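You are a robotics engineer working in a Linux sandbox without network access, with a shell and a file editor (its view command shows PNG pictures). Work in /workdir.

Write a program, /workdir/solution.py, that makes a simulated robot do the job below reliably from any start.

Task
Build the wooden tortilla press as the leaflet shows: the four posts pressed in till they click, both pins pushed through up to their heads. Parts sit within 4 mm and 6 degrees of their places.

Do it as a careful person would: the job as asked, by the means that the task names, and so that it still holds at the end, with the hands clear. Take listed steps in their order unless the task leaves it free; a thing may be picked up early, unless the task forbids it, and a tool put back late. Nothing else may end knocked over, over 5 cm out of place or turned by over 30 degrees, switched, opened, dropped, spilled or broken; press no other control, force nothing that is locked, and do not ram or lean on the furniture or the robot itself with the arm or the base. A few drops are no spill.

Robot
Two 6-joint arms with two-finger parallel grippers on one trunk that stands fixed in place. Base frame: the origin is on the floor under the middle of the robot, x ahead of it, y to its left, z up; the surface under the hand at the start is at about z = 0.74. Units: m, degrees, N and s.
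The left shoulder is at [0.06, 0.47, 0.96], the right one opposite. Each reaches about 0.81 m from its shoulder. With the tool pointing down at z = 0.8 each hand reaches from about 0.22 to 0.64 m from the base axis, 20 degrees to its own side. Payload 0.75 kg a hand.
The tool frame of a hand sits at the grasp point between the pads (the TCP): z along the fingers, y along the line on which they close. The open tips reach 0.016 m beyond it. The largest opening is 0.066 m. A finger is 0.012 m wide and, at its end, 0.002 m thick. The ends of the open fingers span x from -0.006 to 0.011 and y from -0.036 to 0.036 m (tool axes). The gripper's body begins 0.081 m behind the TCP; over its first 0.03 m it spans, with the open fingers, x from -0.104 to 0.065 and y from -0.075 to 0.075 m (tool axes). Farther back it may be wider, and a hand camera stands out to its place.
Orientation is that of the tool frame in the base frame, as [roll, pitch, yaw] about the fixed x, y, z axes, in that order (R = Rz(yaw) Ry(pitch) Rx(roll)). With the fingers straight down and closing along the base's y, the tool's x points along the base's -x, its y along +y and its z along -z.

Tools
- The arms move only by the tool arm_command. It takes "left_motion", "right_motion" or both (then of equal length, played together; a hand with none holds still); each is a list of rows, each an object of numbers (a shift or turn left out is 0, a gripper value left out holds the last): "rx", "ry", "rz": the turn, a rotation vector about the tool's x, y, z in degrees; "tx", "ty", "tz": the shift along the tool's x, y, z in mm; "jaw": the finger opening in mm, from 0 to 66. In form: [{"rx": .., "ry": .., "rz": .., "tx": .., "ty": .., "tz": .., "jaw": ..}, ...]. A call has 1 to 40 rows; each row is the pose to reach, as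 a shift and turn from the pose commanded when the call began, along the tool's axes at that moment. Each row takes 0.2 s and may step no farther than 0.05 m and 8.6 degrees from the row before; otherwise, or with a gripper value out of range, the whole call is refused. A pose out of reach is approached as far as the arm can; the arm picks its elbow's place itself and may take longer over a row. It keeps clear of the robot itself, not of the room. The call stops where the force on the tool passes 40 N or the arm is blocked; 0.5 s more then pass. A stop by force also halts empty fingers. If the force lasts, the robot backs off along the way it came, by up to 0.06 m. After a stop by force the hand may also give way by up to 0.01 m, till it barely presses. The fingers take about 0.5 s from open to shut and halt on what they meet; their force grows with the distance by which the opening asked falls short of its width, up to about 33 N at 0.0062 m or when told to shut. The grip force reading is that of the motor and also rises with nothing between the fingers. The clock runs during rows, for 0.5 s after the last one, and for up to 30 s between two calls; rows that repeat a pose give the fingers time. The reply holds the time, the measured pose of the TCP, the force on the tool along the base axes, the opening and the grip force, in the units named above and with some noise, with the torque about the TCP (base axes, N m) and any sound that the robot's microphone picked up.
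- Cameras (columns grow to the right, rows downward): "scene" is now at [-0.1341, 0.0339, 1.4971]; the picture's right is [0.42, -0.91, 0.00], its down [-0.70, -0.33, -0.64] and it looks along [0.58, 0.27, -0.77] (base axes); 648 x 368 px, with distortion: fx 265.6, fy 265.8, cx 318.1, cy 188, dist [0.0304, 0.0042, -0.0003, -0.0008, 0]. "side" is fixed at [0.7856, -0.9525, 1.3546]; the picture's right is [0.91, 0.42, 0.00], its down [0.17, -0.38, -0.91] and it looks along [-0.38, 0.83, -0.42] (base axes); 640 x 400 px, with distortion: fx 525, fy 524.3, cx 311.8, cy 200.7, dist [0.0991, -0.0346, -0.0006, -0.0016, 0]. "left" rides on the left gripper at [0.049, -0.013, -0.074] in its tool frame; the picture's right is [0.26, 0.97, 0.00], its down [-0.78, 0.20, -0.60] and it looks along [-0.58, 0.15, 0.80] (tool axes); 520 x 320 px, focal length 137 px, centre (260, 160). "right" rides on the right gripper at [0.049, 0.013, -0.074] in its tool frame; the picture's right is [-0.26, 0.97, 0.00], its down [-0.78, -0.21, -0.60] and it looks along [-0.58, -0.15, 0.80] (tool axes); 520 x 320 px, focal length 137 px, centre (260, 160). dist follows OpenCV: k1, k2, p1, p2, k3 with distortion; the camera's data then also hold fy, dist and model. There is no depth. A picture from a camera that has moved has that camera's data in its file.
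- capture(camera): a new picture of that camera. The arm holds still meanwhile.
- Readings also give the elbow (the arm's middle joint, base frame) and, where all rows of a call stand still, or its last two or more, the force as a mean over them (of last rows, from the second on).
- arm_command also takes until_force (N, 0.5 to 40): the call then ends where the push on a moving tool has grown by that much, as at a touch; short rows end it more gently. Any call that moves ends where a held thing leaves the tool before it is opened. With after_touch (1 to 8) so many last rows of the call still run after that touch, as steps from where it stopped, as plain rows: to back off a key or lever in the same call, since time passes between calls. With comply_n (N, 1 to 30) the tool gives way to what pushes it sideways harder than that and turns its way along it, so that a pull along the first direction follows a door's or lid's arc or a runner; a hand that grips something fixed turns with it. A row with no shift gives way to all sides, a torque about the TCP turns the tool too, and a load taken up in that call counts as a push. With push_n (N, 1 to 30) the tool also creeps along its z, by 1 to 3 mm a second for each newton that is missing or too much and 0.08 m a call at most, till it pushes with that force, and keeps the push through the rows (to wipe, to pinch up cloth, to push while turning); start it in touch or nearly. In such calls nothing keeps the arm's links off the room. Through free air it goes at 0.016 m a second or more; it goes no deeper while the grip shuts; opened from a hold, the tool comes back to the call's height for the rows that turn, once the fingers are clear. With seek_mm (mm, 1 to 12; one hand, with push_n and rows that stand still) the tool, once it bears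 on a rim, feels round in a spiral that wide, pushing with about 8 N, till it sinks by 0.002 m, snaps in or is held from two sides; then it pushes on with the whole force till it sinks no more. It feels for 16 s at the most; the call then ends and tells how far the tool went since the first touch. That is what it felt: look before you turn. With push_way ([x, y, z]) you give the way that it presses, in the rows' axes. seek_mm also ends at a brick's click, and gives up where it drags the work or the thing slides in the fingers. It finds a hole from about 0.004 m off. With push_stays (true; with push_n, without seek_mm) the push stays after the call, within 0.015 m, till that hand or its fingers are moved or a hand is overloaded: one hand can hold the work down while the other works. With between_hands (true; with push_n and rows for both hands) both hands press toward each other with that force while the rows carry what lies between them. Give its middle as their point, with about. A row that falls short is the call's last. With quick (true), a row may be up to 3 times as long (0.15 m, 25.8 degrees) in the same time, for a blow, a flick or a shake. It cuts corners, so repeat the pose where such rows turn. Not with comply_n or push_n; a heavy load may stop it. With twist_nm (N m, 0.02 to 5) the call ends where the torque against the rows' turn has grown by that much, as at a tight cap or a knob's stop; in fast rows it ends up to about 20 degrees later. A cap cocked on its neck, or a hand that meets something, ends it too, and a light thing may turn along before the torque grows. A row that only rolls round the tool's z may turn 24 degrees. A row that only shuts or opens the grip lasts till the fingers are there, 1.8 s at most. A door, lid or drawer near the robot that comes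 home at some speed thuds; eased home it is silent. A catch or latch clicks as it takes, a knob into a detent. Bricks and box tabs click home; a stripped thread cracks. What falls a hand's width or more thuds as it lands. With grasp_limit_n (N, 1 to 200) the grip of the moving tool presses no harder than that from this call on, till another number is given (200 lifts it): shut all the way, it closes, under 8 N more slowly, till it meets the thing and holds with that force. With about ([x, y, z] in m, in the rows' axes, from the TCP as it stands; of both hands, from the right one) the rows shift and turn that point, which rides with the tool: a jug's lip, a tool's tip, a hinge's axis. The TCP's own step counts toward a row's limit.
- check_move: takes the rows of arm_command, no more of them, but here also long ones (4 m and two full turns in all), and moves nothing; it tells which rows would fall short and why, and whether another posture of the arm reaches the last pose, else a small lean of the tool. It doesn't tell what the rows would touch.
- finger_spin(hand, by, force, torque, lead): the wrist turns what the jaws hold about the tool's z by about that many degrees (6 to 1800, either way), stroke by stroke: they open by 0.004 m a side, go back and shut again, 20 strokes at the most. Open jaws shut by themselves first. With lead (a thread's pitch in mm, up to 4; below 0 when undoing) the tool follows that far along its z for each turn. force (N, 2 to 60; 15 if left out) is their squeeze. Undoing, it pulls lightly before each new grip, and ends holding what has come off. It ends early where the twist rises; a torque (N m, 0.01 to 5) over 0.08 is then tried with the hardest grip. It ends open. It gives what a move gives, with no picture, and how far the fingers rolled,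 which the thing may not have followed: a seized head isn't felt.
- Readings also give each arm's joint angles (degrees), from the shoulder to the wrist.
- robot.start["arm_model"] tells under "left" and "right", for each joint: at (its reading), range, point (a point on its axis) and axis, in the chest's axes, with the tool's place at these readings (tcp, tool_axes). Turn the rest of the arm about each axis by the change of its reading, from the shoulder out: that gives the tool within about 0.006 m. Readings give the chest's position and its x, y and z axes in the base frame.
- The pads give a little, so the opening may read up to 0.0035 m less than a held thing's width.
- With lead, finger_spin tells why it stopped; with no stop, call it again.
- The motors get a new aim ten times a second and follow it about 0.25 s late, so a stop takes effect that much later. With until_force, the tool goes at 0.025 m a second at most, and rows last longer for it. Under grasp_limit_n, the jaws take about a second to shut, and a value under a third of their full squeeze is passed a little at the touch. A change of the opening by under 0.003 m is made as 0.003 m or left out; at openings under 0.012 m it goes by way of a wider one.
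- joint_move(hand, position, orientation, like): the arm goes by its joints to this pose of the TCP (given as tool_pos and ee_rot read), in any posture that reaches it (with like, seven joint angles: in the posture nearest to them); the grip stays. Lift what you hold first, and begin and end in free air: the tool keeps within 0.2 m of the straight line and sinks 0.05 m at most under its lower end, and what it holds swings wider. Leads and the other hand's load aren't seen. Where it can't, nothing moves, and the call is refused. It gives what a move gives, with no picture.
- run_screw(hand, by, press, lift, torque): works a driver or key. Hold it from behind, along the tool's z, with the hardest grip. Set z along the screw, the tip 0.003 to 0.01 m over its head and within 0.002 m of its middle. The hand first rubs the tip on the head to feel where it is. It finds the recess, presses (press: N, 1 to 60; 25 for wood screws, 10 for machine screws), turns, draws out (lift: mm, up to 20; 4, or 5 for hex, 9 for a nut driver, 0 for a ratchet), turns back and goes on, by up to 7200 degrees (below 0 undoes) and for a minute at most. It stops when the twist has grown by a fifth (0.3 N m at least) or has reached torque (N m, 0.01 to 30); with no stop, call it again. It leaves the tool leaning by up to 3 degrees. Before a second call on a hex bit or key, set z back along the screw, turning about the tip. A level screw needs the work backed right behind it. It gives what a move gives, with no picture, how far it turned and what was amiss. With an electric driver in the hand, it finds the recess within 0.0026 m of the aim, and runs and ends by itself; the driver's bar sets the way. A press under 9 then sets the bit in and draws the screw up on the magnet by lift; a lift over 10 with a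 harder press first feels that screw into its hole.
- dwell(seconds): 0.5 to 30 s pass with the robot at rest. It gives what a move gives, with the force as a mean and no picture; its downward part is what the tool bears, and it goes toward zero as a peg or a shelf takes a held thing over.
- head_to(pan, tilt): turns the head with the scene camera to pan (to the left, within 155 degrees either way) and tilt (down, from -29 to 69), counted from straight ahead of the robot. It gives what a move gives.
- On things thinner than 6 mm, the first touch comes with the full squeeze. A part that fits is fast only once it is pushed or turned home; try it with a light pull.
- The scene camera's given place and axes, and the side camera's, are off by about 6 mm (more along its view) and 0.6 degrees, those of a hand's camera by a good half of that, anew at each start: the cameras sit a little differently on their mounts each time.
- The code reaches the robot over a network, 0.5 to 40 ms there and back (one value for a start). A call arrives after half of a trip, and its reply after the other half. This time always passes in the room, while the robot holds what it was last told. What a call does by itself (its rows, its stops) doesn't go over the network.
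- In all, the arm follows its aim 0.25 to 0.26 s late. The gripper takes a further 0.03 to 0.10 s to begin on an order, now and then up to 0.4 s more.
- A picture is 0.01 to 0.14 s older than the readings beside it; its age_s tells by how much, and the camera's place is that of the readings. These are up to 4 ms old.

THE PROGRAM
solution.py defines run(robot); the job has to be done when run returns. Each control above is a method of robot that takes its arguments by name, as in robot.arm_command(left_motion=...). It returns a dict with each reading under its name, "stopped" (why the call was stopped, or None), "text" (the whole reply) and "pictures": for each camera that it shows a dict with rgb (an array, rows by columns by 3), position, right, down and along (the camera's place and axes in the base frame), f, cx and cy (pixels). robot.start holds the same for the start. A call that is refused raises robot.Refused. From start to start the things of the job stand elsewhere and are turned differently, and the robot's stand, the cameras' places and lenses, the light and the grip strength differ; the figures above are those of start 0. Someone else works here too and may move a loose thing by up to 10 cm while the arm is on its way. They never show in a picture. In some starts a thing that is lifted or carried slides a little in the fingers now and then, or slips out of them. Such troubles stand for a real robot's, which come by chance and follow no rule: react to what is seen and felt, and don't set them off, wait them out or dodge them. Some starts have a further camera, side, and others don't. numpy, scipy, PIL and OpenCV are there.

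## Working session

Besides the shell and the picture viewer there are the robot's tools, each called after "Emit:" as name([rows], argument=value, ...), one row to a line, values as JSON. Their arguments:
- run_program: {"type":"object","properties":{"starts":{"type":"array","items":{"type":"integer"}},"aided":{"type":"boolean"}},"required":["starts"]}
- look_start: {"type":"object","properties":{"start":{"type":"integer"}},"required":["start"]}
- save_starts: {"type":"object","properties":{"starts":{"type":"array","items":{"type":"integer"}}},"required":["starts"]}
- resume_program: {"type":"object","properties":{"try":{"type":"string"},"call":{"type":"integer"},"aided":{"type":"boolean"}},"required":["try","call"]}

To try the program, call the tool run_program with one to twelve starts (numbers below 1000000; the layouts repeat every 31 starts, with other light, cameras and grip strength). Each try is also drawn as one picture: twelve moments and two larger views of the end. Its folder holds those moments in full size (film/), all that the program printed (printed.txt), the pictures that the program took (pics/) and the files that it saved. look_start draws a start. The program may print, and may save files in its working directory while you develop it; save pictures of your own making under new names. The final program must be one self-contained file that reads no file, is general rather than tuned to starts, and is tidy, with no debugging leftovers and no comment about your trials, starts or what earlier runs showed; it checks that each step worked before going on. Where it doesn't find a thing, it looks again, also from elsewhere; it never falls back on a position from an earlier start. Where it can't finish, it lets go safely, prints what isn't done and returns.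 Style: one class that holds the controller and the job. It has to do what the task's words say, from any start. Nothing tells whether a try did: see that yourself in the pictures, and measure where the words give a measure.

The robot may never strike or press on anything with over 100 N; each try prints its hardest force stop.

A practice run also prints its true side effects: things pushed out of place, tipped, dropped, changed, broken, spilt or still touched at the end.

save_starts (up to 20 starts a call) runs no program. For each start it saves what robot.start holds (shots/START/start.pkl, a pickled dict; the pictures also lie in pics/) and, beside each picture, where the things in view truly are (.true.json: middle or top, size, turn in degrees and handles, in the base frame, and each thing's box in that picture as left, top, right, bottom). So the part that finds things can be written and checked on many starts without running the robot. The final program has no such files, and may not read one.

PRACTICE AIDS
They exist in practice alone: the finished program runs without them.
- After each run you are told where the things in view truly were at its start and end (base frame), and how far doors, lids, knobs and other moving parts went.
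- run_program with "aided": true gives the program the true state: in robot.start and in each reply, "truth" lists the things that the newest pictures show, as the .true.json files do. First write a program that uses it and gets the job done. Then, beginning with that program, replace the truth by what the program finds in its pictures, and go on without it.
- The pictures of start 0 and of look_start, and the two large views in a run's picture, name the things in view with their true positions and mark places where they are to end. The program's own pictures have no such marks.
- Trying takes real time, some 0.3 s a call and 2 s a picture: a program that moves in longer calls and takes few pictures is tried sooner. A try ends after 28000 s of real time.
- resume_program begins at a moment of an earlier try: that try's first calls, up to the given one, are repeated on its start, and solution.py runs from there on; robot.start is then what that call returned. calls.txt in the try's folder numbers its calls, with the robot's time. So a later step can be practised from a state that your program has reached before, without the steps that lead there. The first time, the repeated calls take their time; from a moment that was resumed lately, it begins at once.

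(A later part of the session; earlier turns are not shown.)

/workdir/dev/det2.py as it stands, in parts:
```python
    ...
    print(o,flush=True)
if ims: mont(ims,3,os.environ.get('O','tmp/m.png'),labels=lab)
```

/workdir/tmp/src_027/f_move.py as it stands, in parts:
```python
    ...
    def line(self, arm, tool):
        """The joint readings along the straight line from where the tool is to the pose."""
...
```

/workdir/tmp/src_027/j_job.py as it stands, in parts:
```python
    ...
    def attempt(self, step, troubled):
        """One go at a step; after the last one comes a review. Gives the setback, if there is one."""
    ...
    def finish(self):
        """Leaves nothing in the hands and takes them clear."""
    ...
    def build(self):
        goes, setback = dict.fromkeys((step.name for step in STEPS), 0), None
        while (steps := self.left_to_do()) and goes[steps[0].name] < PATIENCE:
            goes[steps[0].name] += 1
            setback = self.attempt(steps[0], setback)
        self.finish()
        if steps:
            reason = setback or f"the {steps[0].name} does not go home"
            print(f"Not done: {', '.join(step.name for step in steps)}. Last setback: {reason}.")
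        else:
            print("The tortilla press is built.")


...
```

View /workdir/runs/030_start207/film.png

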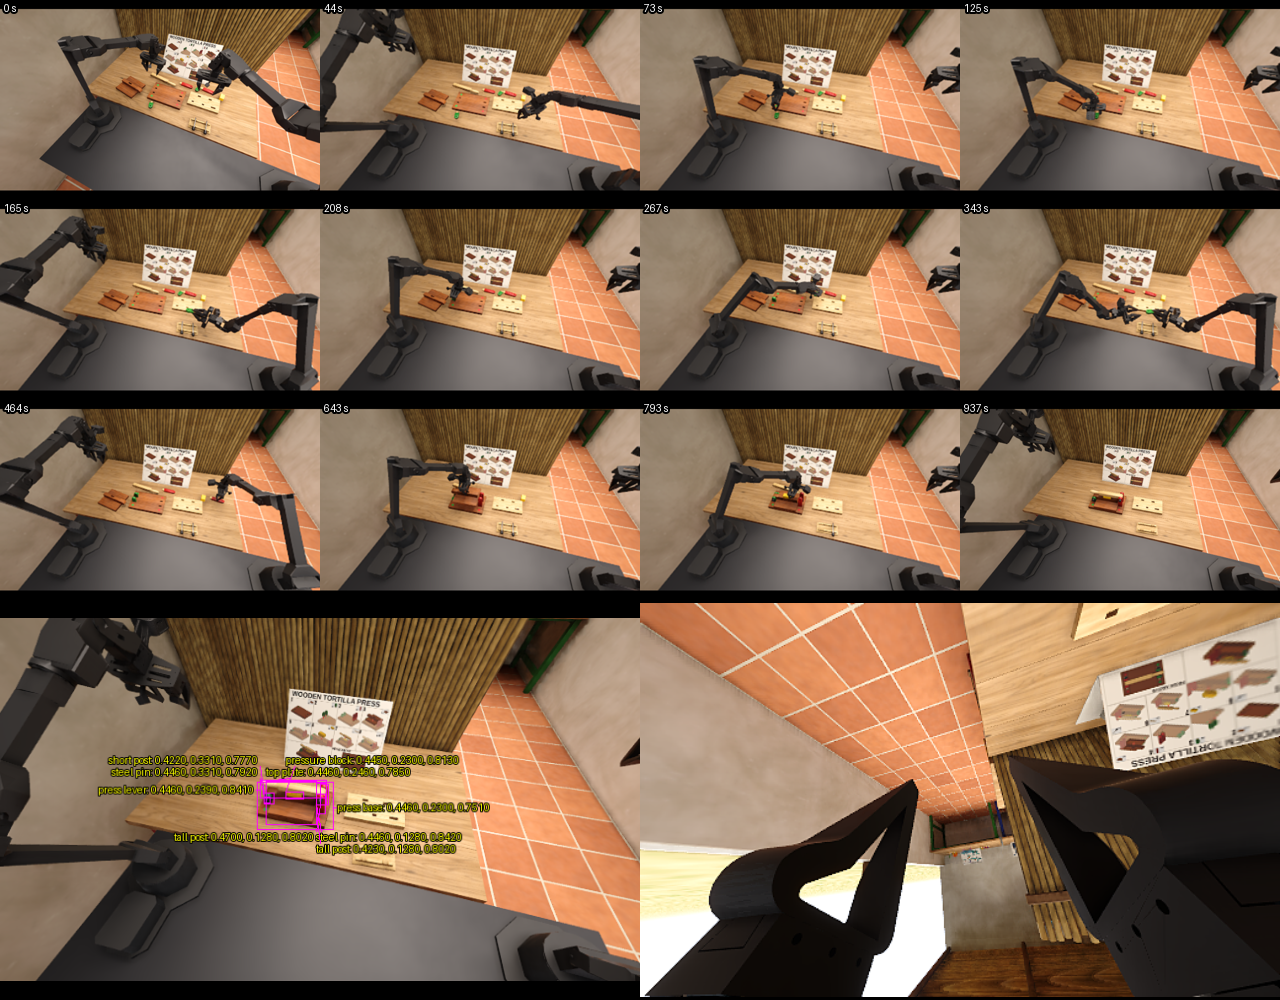

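```bash
cd /workdir && cat > tmp/crop.py <<'EOF'
import cv2, glob, numpy as np
fs = sorted(glob.glob('runs/030_start207/film/*.png'))[1:]
print(cv2.imread(fs[0]).shape)
tiles=[]
for f in fs:
    im=cv2.imread(f); h,w=im.shape[:2]
    c=im[int(h*0.38):int(h*0.72), int(w*0.33):int(w*0.68)]
    c=cv2.resize(c,(420,int(420*c.shape[0]/c.shape[1])),interpolation=cv2.INTER_CUBIC)
    for x in range(0,420,60): cv2.line(c,(x,c.shape[0]-8),(x,c.shape[0]),(255,255,255))
    cv2.putText(c,f.split('_')[-1][:-4],(4,16),0,0.6,(255,255,255),2); tiles.append(c)
tiles.append(tiles[0]*0)
cv2.imwrite('tmp/m.png',np.vstack([np.hstack(tiles[i:i+3]) for i in range(0,12,3)]))
EOF
./py tmp/crop.py
```

```text
(400, 640, 3)
```

View /workdir/tmp/m.png

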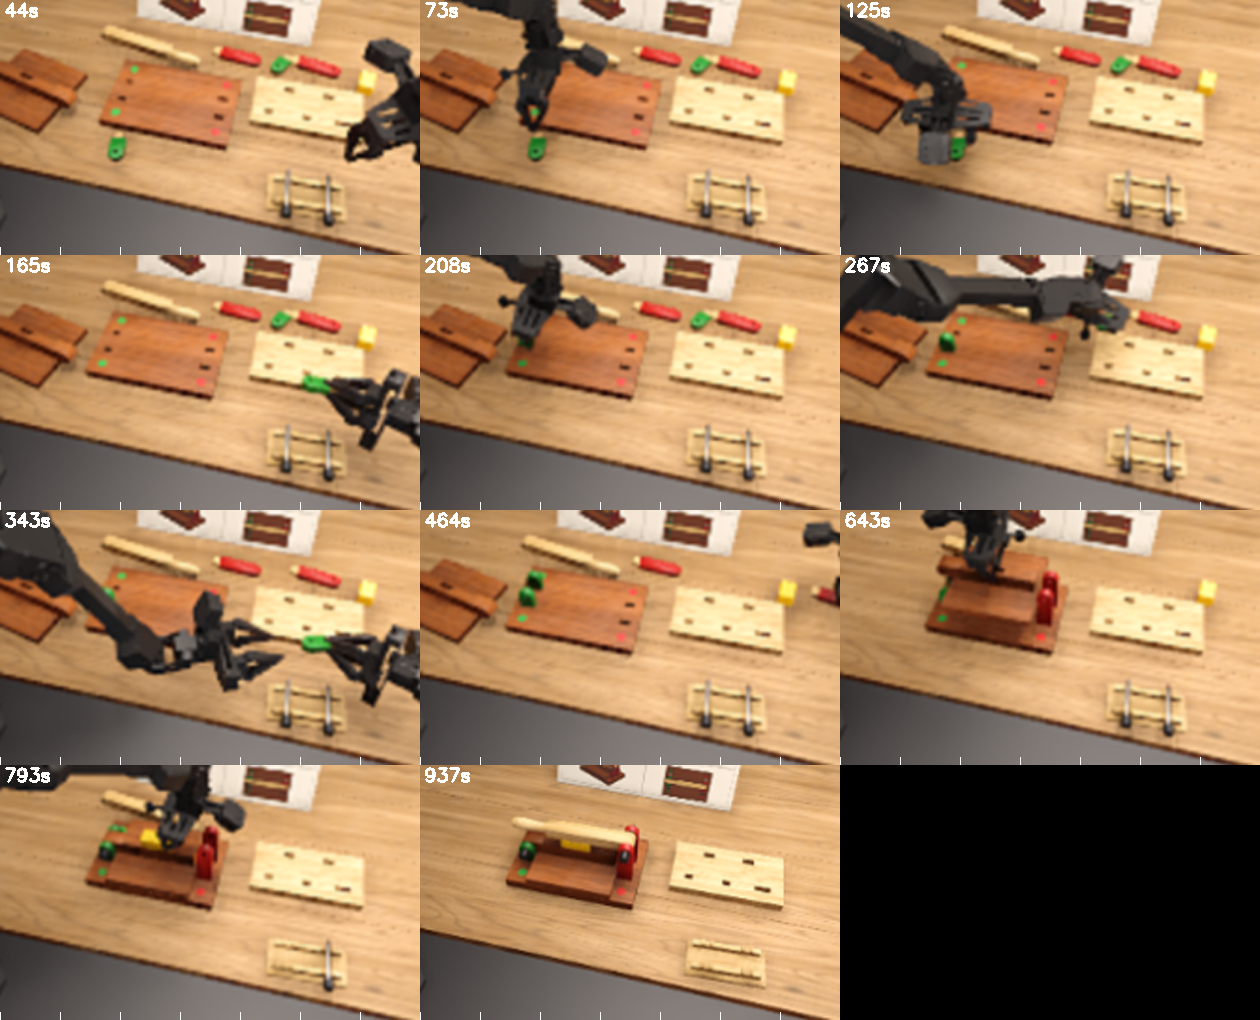

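```bash
cd /workdir && awk '$2>=118 && $2<=170' runs/030_start207/calls.txt | tr '\n' ';' | cut -c1-1500; echo; ls runs/030_start207/pics | grep png | sed -n 14,45p | tr '\n' ' '
```

```text
40 118.0 s arm_command;41 122.3 s arm_command;42 122.3 s capture;43 123.7 s arm_command;44 123.7 s capture;45 125.0 s arm_command;46 125.7 s arm_command;47 127.0 s arm_command;48 127.7 s arm_command;49 128.5 s arm_command;50 129.4 s arm_command;51 130.9 s arm_command;52 130.9 s capture;53 137.0 s arm_command;54 141.7 s arm_command;55 141.7 s capture;56 145.7 s arm_command;57 145.7 s capture;58 147.2 s arm_command;59 147.2 s capture;60 149.0 s arm_command;61 149.9 s arm_command;62 150.6 s arm_command;63 151.5 s arm_command;64 152.4 s arm_command;65 154.2 s arm_command;66 154.2 s capture;67 154.5 s capture;68 160.5 s arm_command;69 165.3 s arm_command;70 165.3 s capture;

032_left.png 035_right.png 037_right.png 040_left.png 043_right.png 045_right.png 048_right.png 050_right.png 054_left.png 056_left.png 065_left.png 069_left.png 072_right.png 074_right.png 082_left.png 083_right.png 087_right.png 089_left.png 091_left.png 100_right.png 101_left.png 105_left.png 112_left.png 114_left.png 116_left.png 122_left.png 126_left.png 134_left.png 136_left.png 148_left.png 151_left.png 162_left.png 
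```

```bash
cd /workdir && cat > tmp/pics.py <<'EOF'
import cv2, glob, numpy as np, sys
run, t0, t1 = sys.argv[1], float(sys.argv[2]), float(sys.argv[3])
fs = [f for f in sorted(glob.glob(f'runs/{run}/pics/*.png')) if not f.split('/')[-1].startswith('000')]
caps = [l.split() for l in open(f'runs/{run}/calls.txt') if 'capture' in l]
print(len(fs), len(caps))
tiles=[]
for f,c in zip(fs,caps):
    if t0<=float(c[1])<=t1:
        im=cv2.resize(cv2.imread(f),(420,258)); cv2.putText(im,c[1]+' '+f.split('/')[-1],(4,16),0,0.55,(255,255,0),2); tiles.append(im)
tiles=tiles[:12]
while len(tiles)%3: tiles.append(tiles[0]*0)
cv2.imwrite('tmp/m.png',np.vstack([np.hstack(tiles[i:i+3]) for i in range(0,len(tiles),3)]))
EOF
./py tmp/pics.py 030_start207 120 166
```

```text
167 167
```

View /workdir/tmp/m.png

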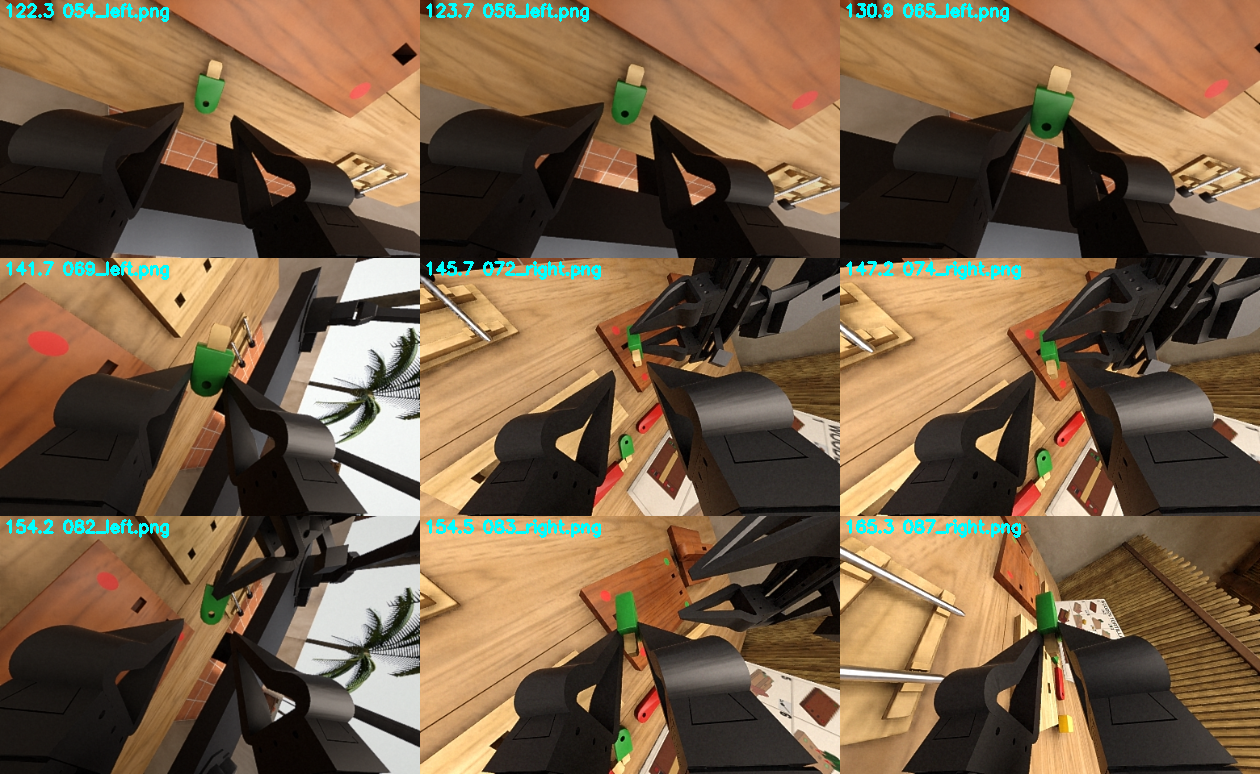

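```bash
cd /workdir && cat dev/e6.py dev/log.py | head -150; cat dev/rep.sh; cat tmp/resume.txt
```

```text
trace(PressBuilder,'pick','hand_over','approach','enter','press','lower','slide','regrip','set_down','recover','locate','confirm','take_stock','calibrate','finish','release','withdraw','nudge','show','spot')
timed(PressBuilder,'plan_drag','onward','plan_pick','plan_handover','detect','study','inspect','set_down')
def run(robot):
    b=resumed(robot)
    try:
        if b and b.robot.first:
            try: b.recover()
            except Setback as e: b.say('SETBACK in first recover',e)
        b=b or Dev(robot);b.build();b.say('END',[s.name for s in b.left_to_do()])
    except Exception: b.say('CRASH',traceback.format_exc());print('CRASH')
    b.dump()

class Logged:
    def __init__(s,robot):
        s.r=robot;s.start=robot.start;s.Refused=robot.Refused;s.n=0;s.t=robot.start.get('time',0);s.f=open('log.txt','w');s.calls=[];s.truth=[];s.last=robot.start
    def say(s,*a): print('%3d %5.0f'%(s.n,s.t),*a,file=s.f,flush=True)
    def __getattr__(s,name):
        def call(**kw):
            try: r=getattr(s.r,name)(**kw)
            except s.Refused as e: s.say('   !! refused',name,e);raise
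            s.n+=1;s.t=r.get('time',s.t)
            if name=='capture': s.truth=r.get('truth') or []
            else: s.last=r
            s.calls.append((s.n,name,kw,{k:v for k,v in r.items() if k!='pictures'}))
            snd=[l for l in r['text'].split('\n') if any(w in l.lower() for w in('sound','heard','click','thud','note','seek','felt'))]
            if r.get('stopped') or snd: s.say('   !!',name,r.get('stopped'),snd)
            return r
        return call
def _nm(x): return getattr(x,'side',None) or getattr(x,'name',None) or getattr(x,'kind',None) or getattr(getattr(x,'arm',0),'side',None) or ''
def trace(cls,*names):
    for n in names:
        def wrap(f,n=n):
            def g(self,*a,**k):
                self.robot.say(n,*map(_nm,a))
                return f(self,*a,**k)
            return g
        setattr(cls,n,wrap(getattr(cls,n)))
def timed(cls,*names):
    for n in names:
        def wrap(f,n=n):
            def g(self,*a,**k):
                t=time.process_time();r=f(self,*a,**k);t=time.process_time()-t
                if t>3: self.robot.say('     cpu',n,'%.1f'%t)
                return r
            return g
        setattr(cls,n,wrap(getattr(cls,n)))
class Dev(PressBuilder):
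    def __init__(s,robot):
        s.snaps={};s.tops={};s.res=[];PressBuilder.__init__(s,Logged(robot));s.say=s.robot.say
    def err(s,t): return '[%.0fmm %.0fd]'%truth_error(s,t,s.robot.truth) if s.robot.truth else ''
    def photograph(s,name):
        p=PressBuilder.photograph(s,name);s.snaps[s.robot.n]=(state(s),[],name);return p
    def study(s,picture,focus=()):
        name=[k for k,c in s.cameras.items() if c is picture['camera']][0]
        s.snaps[s.robot.n]=(state(s),[i for i,t in enumerate(s.things) if among(t,focus)],name)
        s.res=[];PressBuilder.study(s,picture,focus);s.say('  look',name,' '.join(s.res))
    def sight(s,picture,thing,in_focus,guess=None):
        r=PressBuilder.sight(s,picture,thing,in_focus,guess)
        if in_focus or (r and r.count>40 and not thing.seen): s.res.append('%s%s:%s'%('*' if in_focus else '',thing.kind.replace(' ','_'),'%.2f/%d'%(r.share,r.count)+('(%.1fmm %.1fd)'%(norm(r.twist[:3])*1e3,np.degrees(norm(r.twist[3:]))) if in_focus else '') if r else 'none')+(s.err(thing) if not thing.seen else ''))
        return r
    def detect(s,picture,thing,near=None):
        r=PressBuilder.detect(s,picture,thing,near);s.say('  detect',thing.kind,'%.2f'%r,s.middle(thing)*1e3 if r else '',s.err(thing) if r else '');return r
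    def settle(s,arm,tool,tolerance=1.0*MM,point=TIP,tries=4,way=np.zeros(3)):
        n=s.robot.n;r=PressBuilder.settle(s,arm,tool,tolerance,point,tries,way);m=inverse(tool)@s.pose(arm)
        if s.robot.n-n>=tries and norm(apply(m,point[None])-point)>2*tolerance: s.say('  settle',s.robot.n-n,'calls miss',(apply(m,point[None])-point)[0]*1e3,np.degrees(to_twist(m)[3:]))
        return r
    def close_on(s,arm,part,hold):
        s.say('  close: miss',to_twist(inverse(hold.grip)@s.relative(arm,part)[0])*[1e3,1e3,1e3,57,57,57],'grip at',hold.grip[:3,3]*1e3,'z',hold.grip[:3,2].round(1),'w',hold.width,'cost %.1f'%hold.cost)
        PressBuilder.close_on(s,arm,part,hold);s.say('  closed %.1f'%(arm.opening*1e3),s.robot.last[arm.side+'_grip_force'])
    def drag(s,route):
        s.say('drag',route.part.kind,route.hold.arm.side,'clutch' if route.hold.opening else 'hook','from',s.middle(route.part)*1e3,'by',route.first*1e3,'whole',route.whole*1e3,'cost %.1f'%route.cost)
        PressBuilder.drag(s,route);s.say('  dragged to',s.middle(route.part)*1e3)
    def where(s,step,part):
        like=s.likeness(step,part)[0]
        return 'off %s rot %s'%(s.offset(step,part)*1e3,np.degrees(to_twist(step.place@like@inverse(s.relative(part,s.host(step))[0]))[3:])*-1)
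    def true_where(s,step,part):
        B=[t for t in s.robot.truth if t['name']=='press base'];T=[t for t in s.robot.truth if NAMES.get(t['name'])==part.kind]
        if not B or not T: return ''
        T=min(T,key=lambda t:norm(t['centre']-s.middle(part)));P=truth_poses(B[0])[1][0]
        return 'mid est %s true %s yaw %.0f tilt %.0f base %s %s'%(apply(s.relative(part,s.base)[0],part.shape.model.middle[None])[0]*1e3,apply(inverse(P),np.array([T['centre']]))[0]*1e3,(T['yaw']-B[0]['yaw']+90)%180-90,T['tilt'],B[0]['centre'][:2],B[0]['yaw'])
    def advance(s,job,back,force=0.0,aside=np.zeros(3),straight=True):
        PressBuilder.advance(s,job,back,force,aside,straight);a=job.arm
        s.say('  adv to %.0f F%.0f:'%(back*1e3,force),s.where(job.step,job.part),'F',s.pose(s.base)[:3,:3].T@np.array(s.robot.last[a.side+'_wrist_force']),'w %.1f'%(a.opening*1e3))
    def observe(s,job):
        PressBuilder.observe(s,job);s.say('    ',s.true_where(job.step,job.part))
    def appraise(s,step,part):
        try: PressBuilder.appraise(s,step,part)
        finally: s.say('appraised',step.name,part.done,s.where(step,part),s.true_where(step,part))
    def attempt(s,step,troubled):
        s.tops[s.robot.n]=(state(s),str(troubled or ''));s.dump();s.say('ATTEMPT',step.name)
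        r=PressBuilder.attempt(s,step,troubled)
        if r and not isinstance(r,Setback): s.say('CRASH',''.join(traceback.format_exception(r)))
        if r: s.say('SETBACK',r,'@',' > '.join(f.name for f in traceback.extract_tb(r.__traceback__) if f.name not in('g','attempt')))
        return r
    def dump(s):
        pickle.dump(dict(calls=s.robot.calls,snaps=s.snaps,tops=s.tops,lenses={k:{a:b for a,b in p.items() if a!='float'} for k,p in s.lenses.items()}),open('log.pkl','wb'))
def resumed(robot):
    """a Dev at the ATTEMPT call of the run named in tmp/resume.txt (or in tmp/resume_<time>.txt), or None"""
    if 'arm_model' in robot.start and robot.start.get('time',1)==0: return None
    best=None
    for line in open('/workdir/tmp/resume.txt').read().strip().split('\n'):
        run,n=line.split();n=int(n);L=pickle.load(open(f'/workdir/runs/{run}/log.pkl','rb'));c=[c[3] for c in L['calls'] if c[0]<=n and 'time' in c[3]][-1]
        d=abs(c['time']-robot.start.get('time',c['time']))
        if not best or d<best[0]: best=(d,run,n,L)
    d,run,n,L=best
    st=pickle.load(open('/workdir/shots/0/start.pkl','rb'));st['pictures']=L['lenses']
    b=Dev(Record(start=st,Refused=robot.Refused));b.robot.r=robot;restore(b,L['tops'][n][0] if n in L['tops'] else L['snaps'][n][0]);b.robot.n=n
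    b.robot.calls=[c for c in L['calls'] if c[0]<=n];b.robot.last=[c[3] for c in b.robot.calls if c[1]!='capture'][-1];b.robot.truth=robot.start.get('truth',[])
    b.robot.first=L['tops'][n][1] if n in L['tops'] else ''
    b.say('resumed',run,n,d);return b
#!/bin/bash
# dev/rep.sh RUN : short report of a batch
for d in runs/$1_start*; do echo "== $d $(grep -E ' END' $d/log.txt) drags $(grep -cE '^ *[0-9]+ +[0-9]+ drag' $d/log.txt) regrips $(grep -c ' regrip ' $d/log.txt | head -1)"; grep -E "SETBACK|CRASH|INJECT|!!" $d/log.txt | grep -v "snap" | cut -c1-170; done
```

```bash
cd /workdir && ./mkdev
```

```text
(no output)
```

Emit:
run_program(starts=[207,199,210,189,191,186,203,197], aided=true)

```text
start 207: the program ran to its end; ended at 851 s after 581 calls; force stops 0; side effects: none; picture: runs/031_start207/film.png
truly, at the start (base frame, m): press base middle [0.44, 0.2, 0.751], turned -90.0 degrees; top plate middle [0.403, 0.487, 0.763], turned 77.0 degrees; pressure block middle [0.575, -0.185, 0.759], turned -9.0 degrees; press lever middle [0.584, 0.292, 0.752], turned 80.0 degrees; steel pin middle [0.283, -0.051, 0.764], turned -87.0 degrees; steel pin middle [0.287, -0.122, 0.764], turned -87.0 degrees; short post middle [0.312, 0.276, 0.747], turned -80.0 degrees; short post middle [0.604, -0.006, 0.747], turned -117.0 degrees; tall post middle [0.604, 0.093, 0.747], turned -5.0 degrees; tall post middle [0.615, -0.08, 0.747], turned -9.0 degrees; pin rest middle [0.29, -0.086, 0.752], turned -87.0 degrees; slotted board middle [0.487, -0.071, 0.75], turned -89.0 degrees; leaflet middle [0.778, 0.146, 0.873], turned -90.0 degrees
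truly, at the end (base frame, m): press base middle [0.442, 0.2, 0.751], turned -90.0 degrees; top plate middle [0.441, 0.215, 0.785], turned -91.0 degrees; pressure block middle [0.441, 0.199, 0.813], turned -91.0 degrees; press lever middle [0.441, 0.208, 0.841], turned -90.0 degrees; steel pin middle [0.442, 0.301, 0.792], turned -90.0 degrees; steel pin middle [0.441, 0.098, 0.841], turned -90.0 degrees; short post middle [0.418, 0.301, 0.777], turned 90.0 degrees; short post middle [0.465, 0.301, 0.777], turned 90.0 degrees; tall post middle [0.465, 0.098, 0.802], turned -90.0 degrees; tall post middle [0.418, 0.098, 0.802], turned 90.0 degrees
The tortilla press is built.

start 199: the program ran to its end; ended at 758 s after 556 calls; force stops 0; side effects: none; picture: runs/031_start199/film.png
truly, at the start (base frame, m): press base middle [0.412, 0.281, 0.751], turned 173.0 degrees; top plate middle [0.365, 0.552, 0.763], turned 108.0 degrees; pressure block middle [0.384, -0.042, 0.757], turned -94.0 degrees; press lever middle [0.549, 0.567, 0.752], turned -85.0 degrees; steel pin middle [0.305, 0.066, 0.764], turned -90.0 degrees; steel pin middle [0.305, -0.006, 0.764], turned -90.0 degrees; short post middle [0.274, -0.094, 0.747], turned -122.0 degrees; short post middle [0.588, -0.082, 0.747], turned 156.0 degrees; tall post middle [0.352, 0.143, 0.747], turned 66.0 degrees; tall post middle [0.367, -0.173, 0.747], turned 164.0 degrees; pin rest middle [0.31, 0.03, 0.752], turned -90.0 degrees; slotted board middle [0.47, 0.01, 0.75], turned -90.0 degrees; leaflet middle [0.719, 0.322, 0.873], turned -92.0 degrees
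truly, at the end (base frame, m): press base middle [0.411, 0.281, 0.751], turned 173.0 degrees; top plate middle [0.426, 0.278, 0.785], turned 173.0 degrees; pressure block middle [0.411, 0.28, 0.813], turned 173.0 degrees; press lever middle [0.42, 0.279, 0.841], turned 173.0 degrees; steel pin middle [0.512, 0.269, 0.792], turned 173.0 degrees; steel pin middle [0.31, 0.293, 0.841], turned 173.0 degrees; short post middle [0.515, 0.292, 0.777], turned 173.0 degrees; short post middle [0.509, 0.245, 0.777], turned 174.0 degrees; tall post middle [0.307, 0.269, 0.802], turned -6.0 degrees; tall post middle [0.313, 0.316, 0.802], turned 173.0 degrees
The tortilla press is built.

start 210: the program ran to its end; ended at 702 s after 500 calls; force stops 0; side effects: none; picture: runs/031_start210/film.png
truly, at the start (base frame, m): press base middle [0.339, 0.256, 0.751], turned 1.0 degrees; top plate middle [0.312, 0.633, 0.763], turned 67.0 degrees; pressure block middle [0.519, -0.161, 0.757], turned 170.0 degrees; press lever middle [0.501, 0.512, 0.752], turned 75.0 degrees; steel pin middle [0.255, 0.076, 0.764], turned -71.0 degrees; steel pin middle [0.278, 0.008, 0.764], turned -71.0 degrees; short post middle [0.517, 0.215, 0.747], turned 170.0 degrees; short post middle [0.213, -0.017, 0.747], turned -22.0 degrees; tall post middle [0.513, 0.073, 0.747], turned 25.0 degrees; tall post middle [0.349, -0.189, 0.747], turned -17.0 degrees; slotted board middle [0.42, 0.01, 0.75], turned -90.0 degrees; pin rest middle [0.271, 0.043, 0.752], turned -71.0 degrees; leaflet middle [0.679, 0.309, 0.873], turned -93.0 degrees
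truly, at the end (base frame, m): press base middle [0.339, 0.259, 0.751], turned 1.0 degrees; top plate middle [0.323, 0.258, 0.785], turned 1.0 degrees; pressure block middle [0.339, 0.259, 0.813], turned -179.0 degrees; press lever middle [0.33, 0.259, 0.841], turned 1.0 degrees; steel pin middle [0.237, 0.257, 0.793], turned 1.0 degrees; steel pin middle [0.441, 0.26, 0.841], turned 1.0 degrees; short post middle [0.238, 0.233, 0.777], turned 2.0 degrees; short post middle [0.237, 0.28, 0.777], turned 2.0 degrees; tall post middle [0.44, 0.284, 0.802], turned -178.0 degrees; tall post middle [0.441, 0.237, 0.802], turned -179.0 degrees
The tortilla press is built.

start 189: the program ran to its end; ended at 709 s after 476 calls; force stops 0; side effects: none; picture: runs/031_start189/film.png
truly, at the start (base frame, m): press base middle [0.31, 0.132, 0.751], turned -95.0 degrees; top plate middle [0.321, 0.435, 0.763], turned 11.0 degrees; pressure block middle [0.276, -0.287, 0.757], turned -12.0 degrees; press lever middle [0.545, 0.386, 0.752], turned 58.0 degrees; steel pin middle [0.249, -0.068, 0.764], turned -73.0 degrees; steel pin middle [0.27, -0.137, 0.764], turned -73.0 degrees; short post middle [0.492, 0.196, 0.747], turned -50.0 degrees; short post middle [0.514, 0.063, 0.747], turned 4.0 degrees; tall post middle [0.513, -0.146, 0.747], turned -177.0 degrees; tall post middle [0.401, -0.308, 0.747], turned -87.0 degrees; pin rest middle [0.265, -0.101, 0.752], turned -73.0 degrees; slotted board middle [0.42, -0.14, 0.75], turned -90.0 degrees; leaflet middle [0.673, 0.029, 0.873], turned -96.0 degrees
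truly, at the end (base frame, m): press base middle [0.314, 0.131, 0.751], turned -97.0 degrees; top plate middle [0.316, 0.146, 0.785], turned -97.0 degrees; pressure block middle [0.314, 0.131, 0.813], turned -97.0 degrees; press lever middle [0.314, 0.139, 0.841], turned -96.0 degrees; steel pin middle [0.325, 0.231, 0.792], turned -96.0 degrees; steel pin middle [0.302, 0.03, 0.841], turned -96.0 degrees; short post middle [0.302, 0.234, 0.777], turned -97.0 degrees; short post middle [0.349, 0.229, 0.777], turned -97.0 degrees; tall post middle [0.325, 0.027, 0.802], turned 83.0 degrees; tall post middle [0.279, 0.032, 0.802], turned 83.0 degrees
The tortilla press is built.

start 191: the program ran to its end; ended at 765 s after 547 calls; force stops 0; side effects: none; picture: runs/031_start191/film.png
truly, at the start (base frame, m): press base middle [0.361, 0.235, 0.751], turned -100.0 degrees; top plate middle [0.289, 0.522, 0.763], turned -88.0 degrees; pressure block middle [0.449, -0.255, 0.757], turned 12.0 degrees; press lever middle [0.562, 0.519, 0.752], turned -125.0 degrees; steel pin middle [0.287, -0.04, 0.764], turned -95.0 degrees; steel pin middle [0.281, -0.112, 0.764], turned -95.0 degrees; short post middle [0.237, -0.189, 0.747], turned -86.0 degrees; short post middle [0.535, -0.237, 0.747], turned 158.0 degrees; tall post middle [0.567, -0.005, 0.747], turned 173.0 degrees; tall post middle [0.503, 0.05, 0.747], turned -68.0 degrees; pin rest middle [0.289, -0.076, 0.752], turned -95.0 degrees; slotted board middle [0.47, -0.09, 0.75], turned -90.0 degrees
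truly, at the end (base frame, m): press base middle [0.374, 0.23, 0.751], turned -104.0 degrees; top plate middle [0.378, 0.245, 0.785], turned -104.0 degrees; pressure block middle [0.374, 0.23, 0.813], turned 75.0 degrees; press lever middle [0.376, 0.239, 0.841], turned -104.0 degrees; steel pin middle [0.399, 0.328, 0.792], turned -104.0 degrees; steel pin middle [0.349, 0.131, 0.842], turned -104.0 degrees; short post middle [0.376, 0.334, 0.777], turned 76.0 degrees; short post middle [0.422, 0.323, 0.777], turned 76.0 degrees; tall post middle [0.371, 0.126, 0.802], turned 76.0 degrees; tall post middle [0.326, 0.138, 0.802], turned 75.0 degrees
The tortilla press is built.

start 186: the program ran to its end; ended at 751 s after 520 calls; force stops 0; side effects: none; picture: runs/031_start186/film.png
truly, at the start (base frame, m): press base middle [0.358, 0.222, 0.751], turned 93.0 degrees; top plate middle [0.314, 0.518, 0.763], turned -85.0 degrees; pressure block middle [0.628, -0.161, 0.757], turned 95.0 degrees; press lever middle [0.594, 0.592, 0.752], turned -154.0 degrees; steel pin middle [0.256, -0.053, 0.764], turned -90.0 degrees; steel pin middle [0.255, -0.125, 0.764], turned -90.0 degrees; short post middle [0.466, 0.045, 0.747], turned 132.0 degrees; short post middle [0.358, -0.144, 0.747], turned -112.0 degrees; tall post middle [0.527, 0.063, 0.747], turned -158.0 degrees; tall post middle [0.402, 0.036, 0.747], turned -48.0 degrees; pin rest middle [0.26, -0.089, 0.752], turned -90.0 degrees; slotted board middle [0.47, -0.09, 0.75], turned -90.0 degrees; leaflet middle [0.717, 0.184, 0.873], turned -87.0 degrees
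truly, at the end (base frame, m): press base middle [0.355, 0.222, 0.751], turned 93.0 degrees; top plate middle [0.355, 0.207, 0.785], turned 93.0 degrees; pressure block middle [0.354, 0.223, 0.813], turned -87.0 degrees; press lever middle [0.355, 0.213, 0.841], turned 93.0 degrees; steel pin middle [0.36, 0.121, 0.792], turned 93.0 degrees; steel pin middle [0.351, 0.324, 0.841], turned 93.0 degrees; short post middle [0.337, 0.12, 0.777], turned 93.0 degrees; short post middle [0.384, 0.122, 0.777], turned -87.0 degrees; tall post middle [0.326, 0.323, 0.802], turned -87.0 degrees; tall post middle [0.373, 0.325, 0.802], turned -87.0 degrees
The tortilla press is built.

start 203: the program ran to its end; ended at 757 s after 532 calls; force stops 0; side effects: none; picture: runs/031_start203/film.png
truly, at the start (base frame, m): press base middle [0.429, 0.159, 0.751], turned 144.0 degrees; top plate middle [0.355, 0.458, 0.763], turned -103.0 degrees; pressure block middle [0.655, -0.21, 0.757], turned 111.0 degrees; press lever middle [0.674, 0.498, 0.752], turned -24.0 degrees; steel pin middle [0.331, -0.091, 0.764], turned -75.0 degrees; steel pin middle [0.35, -0.16, 0.764], turned -75.0 degrees; short post middle [0.442, -0.074, 0.747], turned 178.0 degrees; short post middle [0.608, -0.089, 0.747], turned -17.0 degrees; tall post middle [0.387, -0.309, 0.747], turned 113.0 degrees; tall post middle [0.373, -0.208, 0.755], turned 114.0 degrees; pin rest middle [0.345, -0.124, 0.752], turned -75.0 degrees; slotted board middle [0.52, -0.14, 0.75], turned -90.0 degrees
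truly, at the end (base frame, m): press base middle [0.424, 0.156, 0.751], turned 142.0 degrees; top plate middle [0.437, 0.146, 0.785], turned 142.0 degrees; pressure block middle [0.425, 0.156, 0.813], turned 142.0 degrees; press lever middle [0.431, 0.15, 0.841], turned 142.0 degrees; steel pin middle [0.504, 0.093, 0.792], turned 142.0 degrees; steel pin middle [0.344, 0.218, 0.841], turned 142.0 degrees; short post middle [0.519, 0.112, 0.777], turned 143.0 degrees; short post middle [0.49, 0.075, 0.777], turned 142.0 degrees; tall post middle [0.358, 0.236, 0.802], turned 143.0 degrees; tall post middle [0.33, 0.199, 0.802], turned -38.0 degrees
The tortilla press is built.

start 197: the program ran to its end; ended at 718 s after 513 calls; force stops 0; side effects: none; picture: runs/031_start197/film.png
truly, at the start (base frame, m): press base middle [0.344, 0.134, 0.751], turned -91.0 degrees; top plate middle [0.332, 0.505, 0.763], turned 111.0 degrees; pressure block middle [0.368, -0.284, 0.755], turned -65.0 degrees; press lever middle [0.573, 0.285, 0.752], turned -87.0 degrees; steel pin middle [0.253, -0.108, 0.764], turned -66.0 degrees; steel pin middle [0.282, -0.174, 0.764], turned -66.0 degrees; short post middle [0.51, 0.076, 0.747], turned 93.0 degrees; short post middle [0.62, -0.283, 0.747], turned 46.0 degrees; tall post middle [0.596, -0.177, 0.747], turned -161.0 degrees; tall post middle [0.282, -0.286, 0.747], turned -68.0 degrees; pin rest middle [0.272, -0.139, 0.752], turned -66.0 degrees; slotted board middle [0.47, -0.19, 0.75], turned -90.0 degrees; leaflet middle [0.732, 0.13, 0.873], turned -87.0 degrees
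truly, at the end (base frame, m): press base middle [0.346, 0.135, 0.751], turned -91.0 degrees; top plate middle [0.346, 0.15, 0.785], turned -91.0 degrees; pressure block middle [0.346, 0.134, 0.813], turned -91.0 degrees; press lever middle [0.345, 0.144, 0.841], turned -91.0 degrees; steel pin middle [0.348, 0.236, 0.793], turned -91.0 degrees; steel pin middle [0.344, 0.033, 0.842], turned -91.0 degrees; short post middle [0.371, 0.236, 0.777], turned 89.0 degrees; short post middle [0.324, 0.236, 0.777], turned 89.0 degrees; tall post middle [0.367, 0.033, 0.802], turned 89.0 degrees; tall post middle [0.32, 0.034, 0.802], turned -92.0 degrees
The tortilla press is built.
```

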